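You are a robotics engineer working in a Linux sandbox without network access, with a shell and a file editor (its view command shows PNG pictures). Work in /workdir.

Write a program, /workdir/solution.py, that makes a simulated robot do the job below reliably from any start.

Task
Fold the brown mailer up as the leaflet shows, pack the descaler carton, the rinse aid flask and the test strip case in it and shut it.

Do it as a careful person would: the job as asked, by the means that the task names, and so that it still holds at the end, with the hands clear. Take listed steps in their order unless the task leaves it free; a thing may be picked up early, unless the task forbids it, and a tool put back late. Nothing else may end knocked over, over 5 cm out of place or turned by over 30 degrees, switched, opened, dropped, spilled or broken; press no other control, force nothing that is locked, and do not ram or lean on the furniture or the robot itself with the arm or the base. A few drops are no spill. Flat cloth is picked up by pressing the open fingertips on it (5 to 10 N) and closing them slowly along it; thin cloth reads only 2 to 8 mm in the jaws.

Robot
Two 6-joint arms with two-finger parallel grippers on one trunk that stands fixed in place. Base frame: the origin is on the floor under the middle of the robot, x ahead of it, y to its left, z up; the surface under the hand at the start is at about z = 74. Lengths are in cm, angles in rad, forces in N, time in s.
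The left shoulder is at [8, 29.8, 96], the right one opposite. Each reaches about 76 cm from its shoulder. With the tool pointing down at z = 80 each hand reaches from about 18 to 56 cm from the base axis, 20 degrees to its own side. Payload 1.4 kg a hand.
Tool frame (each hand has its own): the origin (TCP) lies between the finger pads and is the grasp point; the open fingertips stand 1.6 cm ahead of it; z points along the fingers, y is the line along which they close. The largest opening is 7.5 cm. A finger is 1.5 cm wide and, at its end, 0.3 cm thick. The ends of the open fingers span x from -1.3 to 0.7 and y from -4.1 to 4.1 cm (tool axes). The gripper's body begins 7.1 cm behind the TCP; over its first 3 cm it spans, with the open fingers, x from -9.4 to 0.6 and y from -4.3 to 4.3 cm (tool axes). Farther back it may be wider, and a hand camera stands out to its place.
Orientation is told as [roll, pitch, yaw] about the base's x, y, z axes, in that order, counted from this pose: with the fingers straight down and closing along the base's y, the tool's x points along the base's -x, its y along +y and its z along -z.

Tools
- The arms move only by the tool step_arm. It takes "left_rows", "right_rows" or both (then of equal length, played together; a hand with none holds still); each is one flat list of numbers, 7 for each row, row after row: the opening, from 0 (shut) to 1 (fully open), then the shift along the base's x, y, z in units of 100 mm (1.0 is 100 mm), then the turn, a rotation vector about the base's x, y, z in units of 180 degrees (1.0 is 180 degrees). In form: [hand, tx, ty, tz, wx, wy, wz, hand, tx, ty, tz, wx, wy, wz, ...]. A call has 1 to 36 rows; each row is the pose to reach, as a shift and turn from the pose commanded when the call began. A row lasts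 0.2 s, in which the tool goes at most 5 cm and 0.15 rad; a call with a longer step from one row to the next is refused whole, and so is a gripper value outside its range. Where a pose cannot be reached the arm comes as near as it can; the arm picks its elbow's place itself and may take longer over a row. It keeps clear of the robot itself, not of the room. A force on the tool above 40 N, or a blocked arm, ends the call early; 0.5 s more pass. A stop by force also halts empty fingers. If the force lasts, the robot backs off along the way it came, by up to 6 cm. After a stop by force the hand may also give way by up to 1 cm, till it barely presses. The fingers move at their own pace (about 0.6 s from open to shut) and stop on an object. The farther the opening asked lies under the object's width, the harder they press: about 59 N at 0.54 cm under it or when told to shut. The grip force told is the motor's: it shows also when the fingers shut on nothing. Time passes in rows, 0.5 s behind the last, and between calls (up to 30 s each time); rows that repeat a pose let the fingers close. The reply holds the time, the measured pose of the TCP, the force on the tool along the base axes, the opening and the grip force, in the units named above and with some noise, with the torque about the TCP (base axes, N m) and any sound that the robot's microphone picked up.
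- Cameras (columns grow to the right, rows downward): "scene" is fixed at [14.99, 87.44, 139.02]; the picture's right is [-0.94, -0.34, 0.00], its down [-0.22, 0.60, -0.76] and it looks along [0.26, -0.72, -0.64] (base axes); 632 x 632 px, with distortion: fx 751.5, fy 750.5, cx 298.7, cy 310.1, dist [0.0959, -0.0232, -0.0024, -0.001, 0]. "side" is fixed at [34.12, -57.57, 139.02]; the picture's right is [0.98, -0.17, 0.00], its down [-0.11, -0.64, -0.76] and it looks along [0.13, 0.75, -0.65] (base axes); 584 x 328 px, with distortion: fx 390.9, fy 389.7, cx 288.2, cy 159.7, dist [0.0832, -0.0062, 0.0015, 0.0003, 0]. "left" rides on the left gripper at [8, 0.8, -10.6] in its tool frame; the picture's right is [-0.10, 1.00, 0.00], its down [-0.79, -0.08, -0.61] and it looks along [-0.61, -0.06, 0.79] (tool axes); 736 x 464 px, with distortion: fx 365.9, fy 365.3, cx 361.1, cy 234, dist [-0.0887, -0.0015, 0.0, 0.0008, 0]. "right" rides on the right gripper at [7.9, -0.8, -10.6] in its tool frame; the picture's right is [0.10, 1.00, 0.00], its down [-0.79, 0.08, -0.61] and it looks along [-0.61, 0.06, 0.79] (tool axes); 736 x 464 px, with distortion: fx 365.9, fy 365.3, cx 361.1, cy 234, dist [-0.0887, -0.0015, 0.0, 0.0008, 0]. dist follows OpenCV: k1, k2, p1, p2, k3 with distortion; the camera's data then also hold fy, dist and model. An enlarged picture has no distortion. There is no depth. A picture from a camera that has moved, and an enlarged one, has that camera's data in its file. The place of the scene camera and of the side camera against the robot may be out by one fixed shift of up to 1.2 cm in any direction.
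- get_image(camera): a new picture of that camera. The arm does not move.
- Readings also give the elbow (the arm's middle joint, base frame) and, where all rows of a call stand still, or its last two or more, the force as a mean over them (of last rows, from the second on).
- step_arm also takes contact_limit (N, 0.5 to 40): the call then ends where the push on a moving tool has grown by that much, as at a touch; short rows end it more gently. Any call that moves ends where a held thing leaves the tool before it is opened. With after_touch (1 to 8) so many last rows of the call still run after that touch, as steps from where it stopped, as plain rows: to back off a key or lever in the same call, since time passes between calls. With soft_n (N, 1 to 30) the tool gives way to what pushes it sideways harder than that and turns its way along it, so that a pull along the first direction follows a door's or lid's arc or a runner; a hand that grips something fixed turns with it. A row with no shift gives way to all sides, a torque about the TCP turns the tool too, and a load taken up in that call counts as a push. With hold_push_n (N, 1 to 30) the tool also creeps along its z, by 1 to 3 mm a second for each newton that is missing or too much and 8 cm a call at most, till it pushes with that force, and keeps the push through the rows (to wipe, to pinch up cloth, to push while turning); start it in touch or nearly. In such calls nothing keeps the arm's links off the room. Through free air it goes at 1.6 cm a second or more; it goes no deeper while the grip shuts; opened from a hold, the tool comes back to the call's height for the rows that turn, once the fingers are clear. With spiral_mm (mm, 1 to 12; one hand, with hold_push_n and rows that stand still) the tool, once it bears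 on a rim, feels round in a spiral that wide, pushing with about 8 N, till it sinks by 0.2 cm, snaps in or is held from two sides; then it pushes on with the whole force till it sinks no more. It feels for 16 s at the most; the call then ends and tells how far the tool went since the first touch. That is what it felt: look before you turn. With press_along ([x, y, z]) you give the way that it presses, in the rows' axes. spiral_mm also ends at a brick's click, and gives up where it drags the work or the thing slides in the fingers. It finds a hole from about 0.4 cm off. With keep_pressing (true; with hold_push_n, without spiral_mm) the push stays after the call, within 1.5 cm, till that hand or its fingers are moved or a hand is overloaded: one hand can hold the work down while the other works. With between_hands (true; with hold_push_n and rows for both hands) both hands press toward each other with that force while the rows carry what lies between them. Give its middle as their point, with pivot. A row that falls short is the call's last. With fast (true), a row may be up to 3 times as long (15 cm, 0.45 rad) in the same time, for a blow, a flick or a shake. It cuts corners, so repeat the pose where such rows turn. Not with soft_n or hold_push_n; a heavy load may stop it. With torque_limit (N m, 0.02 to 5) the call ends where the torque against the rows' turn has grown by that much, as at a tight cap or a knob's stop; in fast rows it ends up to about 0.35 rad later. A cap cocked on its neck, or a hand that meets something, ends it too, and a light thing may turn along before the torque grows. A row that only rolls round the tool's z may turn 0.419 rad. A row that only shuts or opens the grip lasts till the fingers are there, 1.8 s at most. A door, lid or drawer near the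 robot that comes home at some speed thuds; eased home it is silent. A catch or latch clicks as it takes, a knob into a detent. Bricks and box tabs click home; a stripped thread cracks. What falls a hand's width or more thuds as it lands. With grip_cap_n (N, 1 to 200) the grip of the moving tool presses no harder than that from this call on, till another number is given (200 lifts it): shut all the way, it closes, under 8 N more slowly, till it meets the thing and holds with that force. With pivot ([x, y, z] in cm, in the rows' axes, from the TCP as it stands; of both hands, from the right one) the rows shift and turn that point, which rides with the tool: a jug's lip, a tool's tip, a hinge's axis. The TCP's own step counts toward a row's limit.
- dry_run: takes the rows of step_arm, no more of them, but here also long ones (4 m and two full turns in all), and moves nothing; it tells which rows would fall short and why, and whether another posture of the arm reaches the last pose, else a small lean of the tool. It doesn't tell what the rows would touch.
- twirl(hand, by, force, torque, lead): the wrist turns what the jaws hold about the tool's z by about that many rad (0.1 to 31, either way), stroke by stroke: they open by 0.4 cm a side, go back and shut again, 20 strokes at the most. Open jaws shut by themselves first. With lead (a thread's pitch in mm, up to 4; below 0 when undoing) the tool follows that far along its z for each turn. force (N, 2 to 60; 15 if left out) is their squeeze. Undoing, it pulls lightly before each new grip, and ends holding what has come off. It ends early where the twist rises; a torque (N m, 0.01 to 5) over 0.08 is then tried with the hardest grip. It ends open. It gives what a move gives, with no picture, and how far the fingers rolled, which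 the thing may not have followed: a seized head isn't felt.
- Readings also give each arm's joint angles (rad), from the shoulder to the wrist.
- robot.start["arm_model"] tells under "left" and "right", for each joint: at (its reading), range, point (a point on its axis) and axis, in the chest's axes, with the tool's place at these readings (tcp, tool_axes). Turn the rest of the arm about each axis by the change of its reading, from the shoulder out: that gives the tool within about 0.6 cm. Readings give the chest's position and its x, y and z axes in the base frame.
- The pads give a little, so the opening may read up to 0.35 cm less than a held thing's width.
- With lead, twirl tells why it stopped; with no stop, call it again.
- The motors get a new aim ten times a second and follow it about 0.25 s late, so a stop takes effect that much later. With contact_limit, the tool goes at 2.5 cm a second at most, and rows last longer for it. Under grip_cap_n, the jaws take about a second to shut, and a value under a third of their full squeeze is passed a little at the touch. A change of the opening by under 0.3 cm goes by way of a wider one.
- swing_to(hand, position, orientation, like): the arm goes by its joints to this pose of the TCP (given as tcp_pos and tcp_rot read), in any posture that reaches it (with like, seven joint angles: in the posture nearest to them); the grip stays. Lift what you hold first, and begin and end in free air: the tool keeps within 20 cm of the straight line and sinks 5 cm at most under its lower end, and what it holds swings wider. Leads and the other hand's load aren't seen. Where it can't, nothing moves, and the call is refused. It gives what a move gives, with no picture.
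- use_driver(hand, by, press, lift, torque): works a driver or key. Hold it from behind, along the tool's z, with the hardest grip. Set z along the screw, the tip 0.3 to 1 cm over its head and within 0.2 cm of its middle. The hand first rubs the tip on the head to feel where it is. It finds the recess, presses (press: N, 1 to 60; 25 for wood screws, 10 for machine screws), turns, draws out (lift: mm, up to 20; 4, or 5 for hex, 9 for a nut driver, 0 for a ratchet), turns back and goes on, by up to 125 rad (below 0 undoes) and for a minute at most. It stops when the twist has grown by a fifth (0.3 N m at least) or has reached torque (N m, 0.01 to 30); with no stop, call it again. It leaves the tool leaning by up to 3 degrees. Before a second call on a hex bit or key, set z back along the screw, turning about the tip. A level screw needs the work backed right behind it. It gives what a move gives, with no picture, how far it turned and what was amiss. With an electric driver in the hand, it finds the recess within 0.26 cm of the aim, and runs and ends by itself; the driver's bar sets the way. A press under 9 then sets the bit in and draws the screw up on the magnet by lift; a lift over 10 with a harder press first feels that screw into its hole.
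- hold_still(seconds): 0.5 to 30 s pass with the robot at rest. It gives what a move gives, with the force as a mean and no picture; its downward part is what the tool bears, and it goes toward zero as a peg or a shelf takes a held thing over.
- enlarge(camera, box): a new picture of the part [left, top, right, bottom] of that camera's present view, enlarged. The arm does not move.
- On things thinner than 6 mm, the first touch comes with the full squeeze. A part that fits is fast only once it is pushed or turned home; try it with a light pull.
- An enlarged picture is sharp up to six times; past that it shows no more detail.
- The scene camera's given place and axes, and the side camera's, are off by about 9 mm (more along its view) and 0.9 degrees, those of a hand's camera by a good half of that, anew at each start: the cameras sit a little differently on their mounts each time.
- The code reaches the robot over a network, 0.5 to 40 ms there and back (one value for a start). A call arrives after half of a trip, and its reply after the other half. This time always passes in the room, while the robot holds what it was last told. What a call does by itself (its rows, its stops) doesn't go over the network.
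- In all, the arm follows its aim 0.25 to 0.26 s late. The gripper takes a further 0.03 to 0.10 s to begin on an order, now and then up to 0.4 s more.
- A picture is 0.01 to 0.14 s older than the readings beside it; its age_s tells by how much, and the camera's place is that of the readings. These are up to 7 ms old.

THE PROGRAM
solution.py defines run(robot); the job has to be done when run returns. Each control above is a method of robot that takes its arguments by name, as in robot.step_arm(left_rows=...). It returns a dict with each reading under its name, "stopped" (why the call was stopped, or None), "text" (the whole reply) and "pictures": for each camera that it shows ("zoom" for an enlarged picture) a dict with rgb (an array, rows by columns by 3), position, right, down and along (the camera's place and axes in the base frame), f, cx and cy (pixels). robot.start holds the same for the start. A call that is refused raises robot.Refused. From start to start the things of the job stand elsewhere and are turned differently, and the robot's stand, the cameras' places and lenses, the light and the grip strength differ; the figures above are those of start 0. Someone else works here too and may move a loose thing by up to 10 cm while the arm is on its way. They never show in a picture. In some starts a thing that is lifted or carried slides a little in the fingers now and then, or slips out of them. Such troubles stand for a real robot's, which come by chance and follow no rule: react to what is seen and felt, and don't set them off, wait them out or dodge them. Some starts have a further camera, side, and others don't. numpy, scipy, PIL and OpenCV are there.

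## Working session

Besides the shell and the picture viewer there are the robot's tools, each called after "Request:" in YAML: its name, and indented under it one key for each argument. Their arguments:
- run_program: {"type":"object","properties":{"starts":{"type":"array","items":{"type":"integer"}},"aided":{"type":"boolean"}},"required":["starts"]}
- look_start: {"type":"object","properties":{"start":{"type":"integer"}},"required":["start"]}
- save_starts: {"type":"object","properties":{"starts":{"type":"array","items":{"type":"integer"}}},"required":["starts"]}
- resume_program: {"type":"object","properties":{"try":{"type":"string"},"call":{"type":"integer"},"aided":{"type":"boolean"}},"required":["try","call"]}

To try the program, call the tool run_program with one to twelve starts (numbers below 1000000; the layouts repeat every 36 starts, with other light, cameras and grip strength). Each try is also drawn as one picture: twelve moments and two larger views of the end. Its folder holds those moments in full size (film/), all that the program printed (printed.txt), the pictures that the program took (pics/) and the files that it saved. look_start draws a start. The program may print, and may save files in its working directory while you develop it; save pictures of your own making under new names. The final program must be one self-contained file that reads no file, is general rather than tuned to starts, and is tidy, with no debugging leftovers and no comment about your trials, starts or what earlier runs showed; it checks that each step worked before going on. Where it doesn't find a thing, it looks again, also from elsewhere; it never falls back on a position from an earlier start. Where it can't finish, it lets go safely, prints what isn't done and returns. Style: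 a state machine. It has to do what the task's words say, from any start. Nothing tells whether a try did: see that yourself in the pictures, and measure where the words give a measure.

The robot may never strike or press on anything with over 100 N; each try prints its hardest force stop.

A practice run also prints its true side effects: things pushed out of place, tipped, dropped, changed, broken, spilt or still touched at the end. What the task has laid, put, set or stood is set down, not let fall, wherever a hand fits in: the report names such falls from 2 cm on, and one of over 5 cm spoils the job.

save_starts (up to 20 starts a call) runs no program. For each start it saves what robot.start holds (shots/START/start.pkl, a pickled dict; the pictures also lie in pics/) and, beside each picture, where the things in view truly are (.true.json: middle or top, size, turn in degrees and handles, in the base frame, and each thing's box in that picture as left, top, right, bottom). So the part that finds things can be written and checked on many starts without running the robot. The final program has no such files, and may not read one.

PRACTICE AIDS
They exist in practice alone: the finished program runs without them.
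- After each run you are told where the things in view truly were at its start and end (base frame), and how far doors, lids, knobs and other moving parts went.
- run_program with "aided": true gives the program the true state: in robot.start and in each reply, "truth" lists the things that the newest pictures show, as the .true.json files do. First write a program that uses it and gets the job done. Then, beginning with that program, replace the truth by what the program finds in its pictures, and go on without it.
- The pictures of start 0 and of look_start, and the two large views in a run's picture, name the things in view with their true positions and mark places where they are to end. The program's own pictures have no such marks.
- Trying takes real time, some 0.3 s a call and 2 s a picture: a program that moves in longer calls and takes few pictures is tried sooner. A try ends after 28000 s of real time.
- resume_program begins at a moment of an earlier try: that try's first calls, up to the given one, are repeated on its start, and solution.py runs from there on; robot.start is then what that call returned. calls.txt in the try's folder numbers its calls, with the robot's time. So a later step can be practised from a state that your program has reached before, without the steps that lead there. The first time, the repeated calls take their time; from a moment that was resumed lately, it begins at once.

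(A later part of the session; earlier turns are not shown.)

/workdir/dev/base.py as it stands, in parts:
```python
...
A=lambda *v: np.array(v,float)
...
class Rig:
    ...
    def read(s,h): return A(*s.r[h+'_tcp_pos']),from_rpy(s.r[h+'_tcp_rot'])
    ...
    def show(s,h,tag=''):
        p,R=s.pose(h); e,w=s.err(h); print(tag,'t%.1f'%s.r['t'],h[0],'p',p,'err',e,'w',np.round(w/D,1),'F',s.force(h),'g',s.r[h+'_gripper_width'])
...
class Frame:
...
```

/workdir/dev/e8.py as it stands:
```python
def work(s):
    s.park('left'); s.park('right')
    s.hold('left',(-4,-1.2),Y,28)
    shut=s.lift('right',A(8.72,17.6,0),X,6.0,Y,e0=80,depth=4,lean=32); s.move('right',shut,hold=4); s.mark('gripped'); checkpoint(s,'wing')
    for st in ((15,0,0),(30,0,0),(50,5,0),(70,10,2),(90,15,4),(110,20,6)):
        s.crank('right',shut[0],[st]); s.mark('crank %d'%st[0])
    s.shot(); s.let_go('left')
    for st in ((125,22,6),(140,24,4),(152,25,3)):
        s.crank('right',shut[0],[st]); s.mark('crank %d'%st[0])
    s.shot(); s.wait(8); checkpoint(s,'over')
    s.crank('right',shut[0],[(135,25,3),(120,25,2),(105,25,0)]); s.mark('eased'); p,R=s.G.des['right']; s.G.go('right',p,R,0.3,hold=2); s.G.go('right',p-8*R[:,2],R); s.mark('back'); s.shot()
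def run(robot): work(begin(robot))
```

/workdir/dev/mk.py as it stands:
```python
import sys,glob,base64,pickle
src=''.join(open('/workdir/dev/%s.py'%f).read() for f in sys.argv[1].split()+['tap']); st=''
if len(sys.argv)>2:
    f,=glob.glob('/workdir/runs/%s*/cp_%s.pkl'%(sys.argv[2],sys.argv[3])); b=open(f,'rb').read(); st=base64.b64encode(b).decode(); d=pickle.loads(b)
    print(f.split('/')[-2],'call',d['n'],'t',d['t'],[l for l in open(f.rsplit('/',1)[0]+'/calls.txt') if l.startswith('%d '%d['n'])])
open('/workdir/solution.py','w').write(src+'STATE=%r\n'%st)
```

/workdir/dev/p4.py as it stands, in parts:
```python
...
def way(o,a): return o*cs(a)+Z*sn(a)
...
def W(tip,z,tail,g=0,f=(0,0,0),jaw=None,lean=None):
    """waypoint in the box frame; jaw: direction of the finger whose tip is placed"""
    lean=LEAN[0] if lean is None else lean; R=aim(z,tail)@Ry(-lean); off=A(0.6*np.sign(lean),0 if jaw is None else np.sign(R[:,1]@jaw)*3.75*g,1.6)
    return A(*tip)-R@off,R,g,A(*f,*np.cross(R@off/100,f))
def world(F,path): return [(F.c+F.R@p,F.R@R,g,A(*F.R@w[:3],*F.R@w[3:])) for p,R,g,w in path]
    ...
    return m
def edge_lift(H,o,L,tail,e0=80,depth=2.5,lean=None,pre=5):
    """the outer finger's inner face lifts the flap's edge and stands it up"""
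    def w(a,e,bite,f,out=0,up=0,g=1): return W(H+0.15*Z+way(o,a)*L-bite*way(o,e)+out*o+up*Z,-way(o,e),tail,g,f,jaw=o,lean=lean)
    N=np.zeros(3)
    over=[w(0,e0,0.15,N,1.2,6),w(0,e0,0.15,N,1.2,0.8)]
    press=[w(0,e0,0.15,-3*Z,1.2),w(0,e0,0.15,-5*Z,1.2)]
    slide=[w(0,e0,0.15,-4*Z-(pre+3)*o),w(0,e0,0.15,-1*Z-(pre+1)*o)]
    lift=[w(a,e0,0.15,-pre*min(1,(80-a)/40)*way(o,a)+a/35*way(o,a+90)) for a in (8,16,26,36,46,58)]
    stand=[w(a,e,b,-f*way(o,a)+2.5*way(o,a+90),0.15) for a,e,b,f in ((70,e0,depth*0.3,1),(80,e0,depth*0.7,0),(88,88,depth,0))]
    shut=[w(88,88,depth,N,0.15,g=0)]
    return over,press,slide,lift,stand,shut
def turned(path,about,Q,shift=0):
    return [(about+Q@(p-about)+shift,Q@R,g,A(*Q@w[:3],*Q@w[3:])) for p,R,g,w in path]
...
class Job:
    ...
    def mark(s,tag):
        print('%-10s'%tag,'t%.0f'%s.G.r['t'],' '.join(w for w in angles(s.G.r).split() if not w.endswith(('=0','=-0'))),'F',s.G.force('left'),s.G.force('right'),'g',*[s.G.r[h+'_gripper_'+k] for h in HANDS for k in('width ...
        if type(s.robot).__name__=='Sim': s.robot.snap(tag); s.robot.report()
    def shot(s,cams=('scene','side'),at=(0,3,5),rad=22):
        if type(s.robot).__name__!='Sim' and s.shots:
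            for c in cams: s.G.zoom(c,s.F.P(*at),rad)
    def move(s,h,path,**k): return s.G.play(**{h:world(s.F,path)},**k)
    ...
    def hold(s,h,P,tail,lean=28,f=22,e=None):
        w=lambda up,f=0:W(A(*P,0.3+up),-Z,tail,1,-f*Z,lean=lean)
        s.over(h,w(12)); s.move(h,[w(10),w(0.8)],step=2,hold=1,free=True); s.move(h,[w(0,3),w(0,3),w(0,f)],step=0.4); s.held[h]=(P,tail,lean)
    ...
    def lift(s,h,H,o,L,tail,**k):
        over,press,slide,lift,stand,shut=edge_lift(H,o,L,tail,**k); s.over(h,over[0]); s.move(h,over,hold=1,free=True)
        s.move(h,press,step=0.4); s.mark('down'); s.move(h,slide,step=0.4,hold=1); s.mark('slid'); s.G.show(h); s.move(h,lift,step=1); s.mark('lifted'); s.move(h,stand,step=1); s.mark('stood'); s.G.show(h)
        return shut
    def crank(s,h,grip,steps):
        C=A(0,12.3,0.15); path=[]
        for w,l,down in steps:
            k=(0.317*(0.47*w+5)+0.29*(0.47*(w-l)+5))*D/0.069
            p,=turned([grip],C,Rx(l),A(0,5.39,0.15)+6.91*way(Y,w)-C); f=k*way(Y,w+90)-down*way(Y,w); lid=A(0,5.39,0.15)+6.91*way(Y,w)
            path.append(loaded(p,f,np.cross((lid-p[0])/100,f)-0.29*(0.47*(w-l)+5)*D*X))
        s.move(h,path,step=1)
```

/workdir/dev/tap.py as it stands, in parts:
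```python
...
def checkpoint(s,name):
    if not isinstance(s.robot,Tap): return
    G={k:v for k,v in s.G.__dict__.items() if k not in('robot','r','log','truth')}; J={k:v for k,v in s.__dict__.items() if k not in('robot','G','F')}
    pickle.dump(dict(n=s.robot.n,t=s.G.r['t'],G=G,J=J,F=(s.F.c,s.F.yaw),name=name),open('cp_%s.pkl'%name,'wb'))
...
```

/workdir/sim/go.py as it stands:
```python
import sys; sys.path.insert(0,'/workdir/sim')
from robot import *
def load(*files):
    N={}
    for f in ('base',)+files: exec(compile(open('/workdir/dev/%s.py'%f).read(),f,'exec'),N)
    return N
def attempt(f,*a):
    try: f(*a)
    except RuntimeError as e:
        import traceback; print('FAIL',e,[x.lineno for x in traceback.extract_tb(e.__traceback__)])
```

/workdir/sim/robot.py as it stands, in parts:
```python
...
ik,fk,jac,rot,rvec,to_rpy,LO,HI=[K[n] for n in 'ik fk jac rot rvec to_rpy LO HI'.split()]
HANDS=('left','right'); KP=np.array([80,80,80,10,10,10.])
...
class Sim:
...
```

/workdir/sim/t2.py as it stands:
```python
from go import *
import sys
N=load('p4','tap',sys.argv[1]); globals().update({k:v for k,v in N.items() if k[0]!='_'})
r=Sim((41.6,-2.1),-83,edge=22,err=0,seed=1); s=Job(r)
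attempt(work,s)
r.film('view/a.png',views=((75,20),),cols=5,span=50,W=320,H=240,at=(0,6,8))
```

```bash
cd /workdir; cat > sim/t5.py <<'E'
from go import *
N=load('p4'); globals().update({k:v for k,v in N.items() if k[0]!='_'})
r=Sim((41.6,-2.1),-83); F=Frame((41.6,-2.1),-83); s=Job(r)
def gap(poses):
    for h in HANDS:
        p,R,g,w=poses[h]; r.d.qpos[r.qa[h]]=ik(h,p,R)
        for k in (1,-1): r.d.joint('%s_f%d'%(h,k)).qpos=0.0375*g
    mujoco.mj_forward(r.m,r.d); G={h:[i for i in range(r.m.ngeom) if r.m.geom(i).name.startswith(h+'_') and 'wall' not in r.m.geom(i).name and 'ear' not in r.m.geom(i).name and 'wing' not in r.m.geom(i).name] for h in HANDS}
    return sorted((round(100*mujoco.mj_geomDistance(r.m,r.d,a,b,0.3,None),1),r.m.geom(a).name,r.m.geom(b).name) for a in G['left'] for b in G['right'])[:4]
grip=edge_lift(A(8.72,17.6,0),X,6.0,Y,e0=80,depth=4,lean=32)[-1][0]
s.move=lambda h,path,**k:setattr(s,'path',path)
for st in ((110,20,6),(125,22,6),(152,25,3),(120,25,2)):
  s.crank('right',grip,[st])
  for up in (0,3,6,7.5,9,12):
    print(st,up,gap({'left':world(F,[W(A(-4,-1.2,0.3+up),-Z,Y,1,lean=28)])[0],'right':world(F,s.path)[0]}))
E
sim/run sim/t5.py
```

```text
(110, 20, 6) 0 [(2.5, 'left_j5', 'right_plate'), (3.8, 'left_j5', 'right_cyl'), (5.0, 'left_j5', 'right_j5'), (5.0, 'left_j5', 'right_mid1')]
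(110, 20, 6) 3 [(3.2, 'left_j5', 'right_cyl'), (3.5, 'left_j5', 'right_j5'), (3.7, 'left_j5', 'right_plate'), (4.0, 'left_tail-1', 'right_plate')]
(110, 20, 6) 6 [(2.7, 'left_j5', 'right_j5'), (3.1, 'left_mid-1', 'right_plate'), (3.2, 'left_j5', 'right_cyl'), (3.2, 'left_tail-1', 'right_plate')]
(110, 20, 6) 7.5 [(2.5, 'left_j5', 'right_j5'), (2.8, 'left_mid-1', 'right_plate'), (3.2, 'left_tail-1', 'right_plate'), (3.6, 'left_j5', 'right_cyl')]
(110, 20, 6) 9 [(2.3, 'left_j5', 'right_j5'), (2.7, 'left_mid-1', 'right_plate'), (3.4, 'left_tail-1', 'right_plate'), (4.1, 'left_j5', 'right_cyl')]
(110, 20, 6) 12 [(2.2, 'left_j5', 'right_j5'), (3.5, 'left_mid-1', 'right_plate'), (4.2, 'left_tail-1', 'right_plate'), (4.5, 'left_mid-1', 'right_cyl')]
(125, 22, 6) 0 [(2.1, 'left_j5', 'right_plate'), (3.1, 'left_j5', 'right_cyl'), (4.6, 'left_j5', 'right_j5'), (4.7, 'left_j5', 'right_mid1')]
(125, 22, 6) 3 [(3.0, 'left_j5', 'right_plate'), (3.1, 'left_j5', 'right_cyl'), (3.3, 'left_j5', 'right_j5'), (3.7, 'left_mid-1', 'right_plate')]
(125, 22, 6) 6 [(2.3, 'left_j5', 'right_j5'), (2.6, 'left_mid-1', 'right_plate'), (3.2, 'left_tail-1', 'right_plate'), (3.9, 'left_j5', 'right_cyl')]
(125, 22, 6) 7.5 [(1.9, 'left_j5', 'right_j5'), (2.3, 'left_mid-1', 'right_plate'), (3.2, 'left_tail-1', 'right_plate'), (4.1, 'left_mid-1', 'right_mid1')]
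(125, 22, 6) 9 [(0.0, 'left_mid-1', 'right_plate'), (1.6, 'left_j5', 'right_j5'), (3.3, 'left_tail-1', 'right_plate'), (4.5, 'left_mid-1', 'right_cyl')]
(125, 22, 6) 12 [(2.1, 'left_j5', 'right_j5'), (3.0, 'left_mid-1', 'right_plate'), (3.8, 'left_tail-1', 'right_plate'), (4.0, 'left_mid-1', 'right_cyl')]
(152, 25, 3) 0 [(1.8, 'left_j5', 'right_plate'), (3.3, 'left_j5', 'right_cyl'), (4.4, 'left_j5', 'right_j5'), (4.6, 'left_mid-1', 'right_plate')]
(152, 25, 3) 3 [(2.5, 'left_j5', 'right_plate'), (2.9, 'left_mid-1', 'right_plate'), (3.0, 'left_j5', 'right_j5'), (3.8, 'left_mid-1', 'right_mid1')]
(152, 25, 3) 6 [(0.0, 'left_mid-1', 'right_mid1'), (2.3, 'left_mid-1', 'right_plate'), (2.4, 'left_j5', 'right_j5'), (3.4, 'left_tail-1', 'right_plate')]
(152, 25, 3) 7.5 [(2.4, 'left_mid-1', 'right_plate'), (2.8, 'left_j5', 'right_j5'), (3.3, 'left_tail-1', 'right_plate'), (4.2, 'left_mid-1', 'right_cyl')]
(152, 25, 3) 9 [(2.4, 'left_mid-1', 'right_plate'), (3.3, 'left_tail-1', 'right_plate'), (3.5, 'left_j5', 'right_j5'), (3.9, 'left_mid-1', 'right_cyl')]
(152, 25, 3) 12 [(2.6, 'left_mid-1', 'right_plate'), (3.5, 'left_tail-1', 'right_plate'), (3.8, 'left_mid-1', 'right_cyl'), (4.3, 'left_tip-1', 'right_plate')]
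(120, 25, 2) 0 [(2.0, 'left_j5', 'right_plate'), (3.1, 'left_j5', 'right_cyl'), (4.6, 'left_j5', 'right_mid1'), (4.7, 'left_j5', 'right_j5')]
(120, 25, 2) 3 [(0.0, 'left_mid-1', 'right_mid-1'), (2.8, 'left_j5', 'right_plate'), (3.1, 'left_j5', 'right_cyl'), (3.4, 'left_j5', 'right_j5')]
(120, 25, 2) 6 [(0.0, 'left_plate', 'right_plate'), (2.4, 'left_j5', 'right_j5'), (2.6, 'left_mid-1', 'right_plate'), (3.2, 'left_tail-1', 'right_plate')]
(120, 25, 2) 7.5 [(0.0, 'left_tail1', 'right_mid-1'), (2.0, 'left_j5', 'right_j5'), (2.3, 'left_mid-1', 'right_plate'), (3.2, 'left_tail-1', 'right_plate')]
(120, 25, 2) 9 [(1.6, 'left_j5', 'right_j5'), (2.4, 'left_mid-1', 'right_plate'), (3.3, 'left_tail-1', 'right_plate'), (4.4, 'left_mid-1', 'right_mid1')]
(120, 25, 2) 12 [(2.4, 'left_j5', 'right_j5'), (2.9, 'left_mid-1', 'right_plate'), (3.6, 'left_tail-1', 'right_plate'), (4.0, 'left_mid-1', 'right_cyl')]
```

View /workdir/runs/018_start20/film.png

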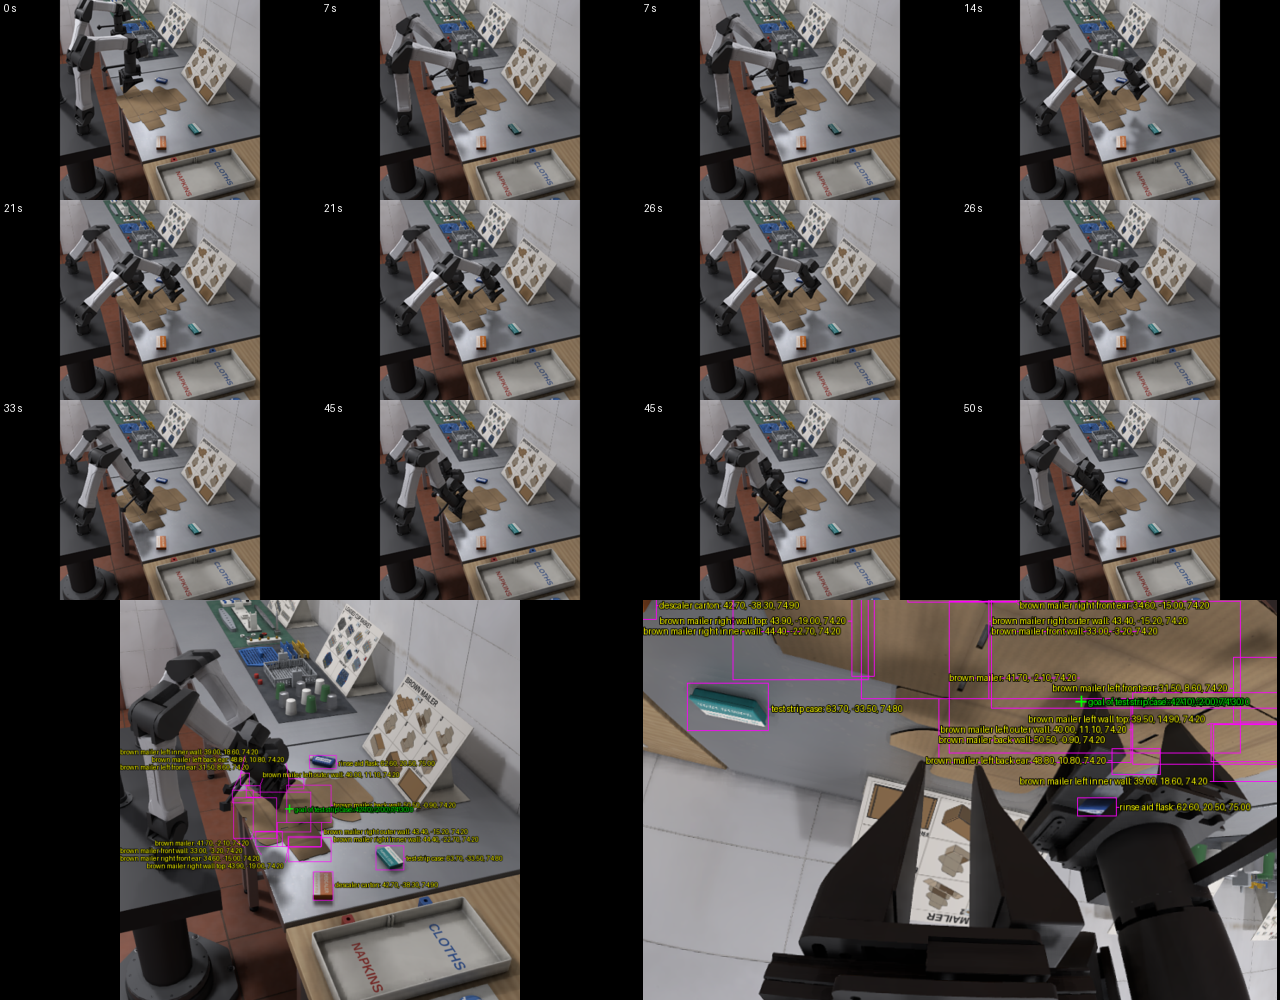

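```bash
cd /workdir
python3 - <<'E'
s=open('dev/p4.py').read()
a=s.index('def edge_lift('); b=s.index('def turned')
s=s[:a]+'''def edge_lift(H,o,L,tail,e0=80,depth=2.5,lean=None,pre=6,gap=1.0):
    """the outer finger's inner face lifts the flap's edge and stands it up"""
    g=(7.5-gap-1.2)/7.5
    def w(a,e,bite,f,out=0,up=0,g=g): return W(H+0.15*Z+way(o,a)*L-bite*way(o,e)+out*o+up*Z,-way(o,e),tail,g,f,jaw=o,lean=lean)
    N=np.zeros(3); e=86
    over=[w(0,e,0.15,N,gap,6,1),w(0,e,0.15,N,gap,0.8,1)]
    press=[w(0,e,0.15,-3*Z,gap,0,1),w(0,e,0.15,-10*Z,gap,0,1)]
    slide=[w(0,e,0.15,-10*Z,-0.6)]
    lift=[w(0,e,0.15,-8*Z-pre*o,-0.3)]+[w(a,np.interp(a,(0,30),(e,e0)),0.15,-pre*min(1,(80-a)/40)*way(o,a)+a/35*way(o,a+90)) for a in (4,10,18,27,36,46,58)]
    stand=[w(a,e,b,-f*way(o,a)+2.5*way(o,a+90),0.15) for a,e,b,f in ((70,e0,depth*0.3,1),(80,e0,depth*0.7,0),(88,88,depth,0))]
    shut=[w(88,88,depth,N,0.15,g=0)]
    return over,press,slide,lift,stand,shut
'''+s[b:]
s=s.replace("s.move(h,slide,step=0.4,hold=1); s.mark('slid'); s.G.show(h); s.move(h,lift,step=1); s.mark('lifted');","s.G.show(h); s.move(h,slide,step=0.4,hold=2); s.mark('slid'); s.G.show(h); s.move(h,lift[:3],step=1); s.mark('lifting'); s.G.show(h); s.move(h,lift[3:],step=1); s.mark('lifted'); s.G.show(h);")
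open('dev/p4.py','w').write(s)
s=open('dev/e8.py').read()
s=s.replace("s.hold('left',(-4,-1.2),Y,28)","s.hold('left',(-5.5,-1.2),Y,28); checkpoint(s,'held'); s.shot(('side',),(3,16,2),11)")
s=s.replace("checkpoint(s,'wing')","checkpoint(s,'wing')\n    if s.G.r['right_gripper_width']<0.1: return")
open('dev/e8.py','w').write(s)
E
sim/run sim/t2.py e8 | cut -c1-170; sim/run dev/mk.py "base p4 e8"
```

```text
down       t16 [41.6, -2.1, 74.2] y-83 t0 F [ 0.2  0.2 28.5] [ 3.   0.4 15.2] g 7.5 0 7.5 0
 t16.0 r p [ 59.83 -12.06  75.91] err [0.37 0.07 0.03] w [ 0.4 -0.8  0.1] F [ 3.   0.4 15.2] g 7.5
slid       t17 [41.6, -2.1, 74.2] y-83 t0 F [ 0.2  0.1 28.4] [-19.3  -8.9  13.7] g 7.5 0 5.3 0.8
 t17.3 r p [ 59.95 -12.42  75.85] err [0.2  0.93 0.  ] w [ 1.  -0.8  1.2] F [-19.3  -8.9  13.7] g 5.3
lifting    t19 [41.7, -2.1, 74.2] y-83 t0 RLW=7 F [ 0.1  0.  28.4] [16.5  0.  -2.6] g 7.5 0 5.31 2.8
 t18.8 r p [ 59.98 -11.98  76.76] err [ 0.24 -0.07  0.23] w [ 0.1 -0.5 -0.4] F [16.5  0.  -2.6] g 5.31
lifted     t21 [41.7, -2.1, 74.2] y-82 t0 RLW=56 F [ 0.1  0.1 28.4] [-3.4 -5.1 -2.6] g 7.5 0 5.31 1.2
 t20.7 r p [59.76 -9.38 81.29] err [ 0.14 -0.1  -0.09] w [-0.  -0.2 -0.1] F [-3.4 -5.1 -2.6] g 5.31
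stood      t22 [41.8, -2.0, 74.2] y-82 t0 RLW=111 F [ 0.1  0.  28.3] [-24.3 -10.7   8.9] g 7.5 0 5.3 0
 t22.4 r p [59.22 -3.55 81.67] err [ 0.29 -2.75 -3.75] w [-3.6  1.4 -2.4] F [-24.3 -10.7   8.9] g 5.3
gripped    t24 [41.8, -2.1, 74.2] y-82 t0 RLW=54 F [ 0.1  0.1 28.2] [19.   8.4 -1.2] g 7.5 0 0.08 0
```

Request:
run_program:
  starts: [20]
  aided: true

```text
start 20: the program ran to its end; ended at 26 s after 16 calls; force stops 0; side effects: kit box is still touched; picture: runs/019_start20/film.png
truly, at the start (base frame, cm): brown mailer middle [41.6, -2.1, 74.1], turned -83.0 degrees; descaler carton middle [42.7, -38.3, 74.9], turned -108.0 degrees; brown mailer inside top [42.0, -2.0, 74.3], turned -83.0 degrees; rinse aid flask middle [62.6, 20.5, 75.0], turned 138.0 degrees; test strip case middle [63.7, -33.5, 74.8], turned 97.0 degrees; brown mailer right front ear middle [34.5, -15.0, 74.1], turned to -0.0 degrees (shut 90.0, open 0.0); brown mailer front wall middle [32.9, -3.2, 74.1], turned to -0.0 degrees (shut 90.0, open 0.0); brown mailer right outer wall middle [43.3, -15.3, 74.1], turned to -0.0 degrees (shut 90.0, open 0.0); brown mailer right wall top middle [43.7, -19.0, 74.1], turned to 0.0 degrees (shut 90.0, open 0.0); brown mailer right inner wall middle [44.2, -22.7, 74.1], turned to 0.0 degrees (shut 90.0, open 0.0); brown mailer right back ear middle [51.7, -12.8, 74.1], turned to 0.0 degrees (shut 90.0, open 0.0); brown mailer left inner wall middle [39.1, 18.6, 74.1], turned to 0.0 degrees (shut 90.0, open 0.0); cream pot middle [63.3, 61.0, 77.1], turned 90.0 degrees; brown mailer left front ear middle [31.5, 8.6, 74.1], turned to -0.0 degrees (shut 90.0, open 0.0); brown mailer back wall middle [50.4, -1.0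, 74.1], turned to -0.0 degrees (shut 90.0, open 0.0); brown mailer left wall top middle [39.5, 14.9, 74.1], turned to 0.0 degrees (shut 90.0, open 0.0)
truly, at the end (base frame, cm): brown mailer middle [41.7, -2.1, 74.1], turned -83.0 degrees; descaler carton middle [42.7, -38.3, 74.9], turned -108.0 degrees; brown mailer inside top [42.1, -2.1, 74.3], turned -83.0 degrees; rinse aid flask middle [62.6, 20.5, 75.0], turned 138.0 degrees; test strip case middle [63.7, -33.5, 74.8], turned 97.0 degrees; brown mailer right lid wing middle [60.4, -11.1, 74.4], turned to 5.1 degrees (shut 90.0, open 0.0); brown mailer left outer wall middle [40.0, 11.1, 74.1], turned to 0.0 degrees (shut 90.0, open 0.0); brown mailer front wall middle [32.9, -3.2, 74.1], turned to 0.0 degrees (shut 90.0, open 0.0); brown mailer right back ear middle [51.8, -12.8, 74.2], turned to 0.0 degrees (shut 90.0, open 0.0); brown mailer left front ear middle [31.5, 8.6, 74.2], turned to 0.0 degrees (shut 90.0, open 0.0); brown mailer lid middle [59.1, 0.1, 74.2], turned to -0.1 degrees (shut 90.0, open 0.0); brown mailer left wall top middle [39.5, 14.8, 74.2], turned to -0.0 degrees (shut 90.0, open 0.0); brown mailer back wall middle [50.5, -1.0, 74.2], turned to 0.1 degrees (shut 90.0, open 0.0); brown mailer left back ear middle [48.8, 10.8, 74.2], turned to 0.0 degrees (shut 90.0, open 0.0); brown mailer tuck flap middle [67.3, 1.1, 74.2], turned to 0.0 degrees (shut 90.0, open 0.0); brown mailer left inner wall middle [39.1, 18.5, 74.2], turned to -0.0 degrees (shut 90.0, open 0.0)
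truly, parts that move: brown mailer right front ear turns from 90 (shut) to 0 (open) degrees: -0 at the start, -0 to -0 on the way, 0 at the end; brown mailer front wall turns from 90 (shut) to 0 (open) degrees: -0 at the start, -0 to -0 on the way, 0 at the end; brown mailer right outer wall turns from 90 (shut) to 0 (open) degrees: -0 at the start, -0 to -0 on the way, 0 at the end; brown mailer right wall top turns from 90 (shut) to 0 (open) degrees: 0 at the start, 0 to 0 on the way, 0 at the end; brown mailer right inner wall turns from 90 (shut) to 0 (open) degrees: 0 at the start, 0 to 0 on the way, 0 at the end; brown mailer right back ear turns from 90 (shut) to 0 (open) degrees: 0 at the start, 0 to 0 on the way, 0 at the end; brown mailer left inner wall turns from 90 (shut) to 0 (open) degrees: 0 at the start, 0 to 0 on the way, -0 at the end; brown mailer left front ear turns from 90 (shut) to 0 (open) degrees: -0 at the start, -0 to -0 on the way, 0 at the end
down       t17 [41.6, -2.1, 74.1] y-83.0 t0 F [-3.4  2.6 26.7] [-2.4  0.5 14.2] g 7.5 0.1 7.5 0.1
 t17.3 r p [ 59.76 -11.92  75.96] err [ 0.44 -0.07 -0.03] w [ 0.1 -0.7 -0.1] F [-2.4  0.5 14.2] g 7.5
slid       t19 [41.6, -2.1, 74.1] y-83.0 t0 F [-3.   1.8 27.7] [-5.7 -2.7 13.5] g 7.5 0.0 5.33 1.2
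 t18.6 r p [ 59.86 -12.2   75.93] err [ 0.28  0.7  -0.07] w [ 1.  -0.9  0.7] F [-5.7 -2.7 13.5] g 5.33
lifting    t20 [41.6, -2.1, 74.1] y-83.0 t0 F [-4.   3.7 28.8] [ 7.2 -1.2 -2.4] g 7.5 0.0 5.35 2.6
 t20.3 r p [ 59.92 -11.6   76.5 ] err [ 0.29 -0.46  0.49] w [ 0.1 -0.2 -0.7] F [ 7.2 -1.2 -2.4] g 5.35
lifted     t22 [41.7, -2.1, 74.1] y-83.0 t0 RLW=5 F [-3.1  1.8 26.1] [ 0.   0.5 -2.2] g 7.5 0.0 5.31 0.0
 t22.2 r p [58.87 -8.26 79.67] err [ 1.02 -1.22  1.53] w [-0.8 -1.8 -1.5] F [ 0.   0.5 -2.2] g 5.31
stood      t24 [41.7, -2.1, 74.1] y-83.0 t0 RLW=5 F [-1.4  2.3 27.6] [-6.1 -3.5  0.1] g 7.5 0.0 5.31 0.0
 t24.0 r p [59.12 -4.12 78.41] err [ 0.39 -2.18 -0.49] w [-4.3  0.2 -2.1] F [-6.1 -3.5  0.1] g 5.31
gripped    t26 [41.7, -2.1, 74.1] y-83.0 t0 RLW=5 F [-3.   2.3 27. ] [ 6.   2.2 -0.6] g 7.5 0.0 0.0 40.2
```

```bash
cd /workdir; ls; ls dev sim runs
```

```text
data
dev
pics
runs
shots
sim
solution.py
start0
view
dev:
base.py
e1.py
e2.py
e3.py
e4.py
e5.py
e6.py
e7.py
e8.py
kin.py
mk.py
mont.py
p1.py
p2.py
p3.py
p4.py
survey.py
t.py
tap.py
v1.py

runs:
003_start0
004_start7
005_start7
006_start7
007_start25
008_start20
009_start20
010_start20
011_start20
012_start20
013_start20
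014_start24
014_start3
015_start20
015_start21
016_start20
017_start20
018_start20
019_start20

sim:
cal.py
fing.py
go.py
lay.py
model.py
outline.py
robot.py
run
t1.py
t2.py
t3.py
t4.py
t5.py
top.py
```

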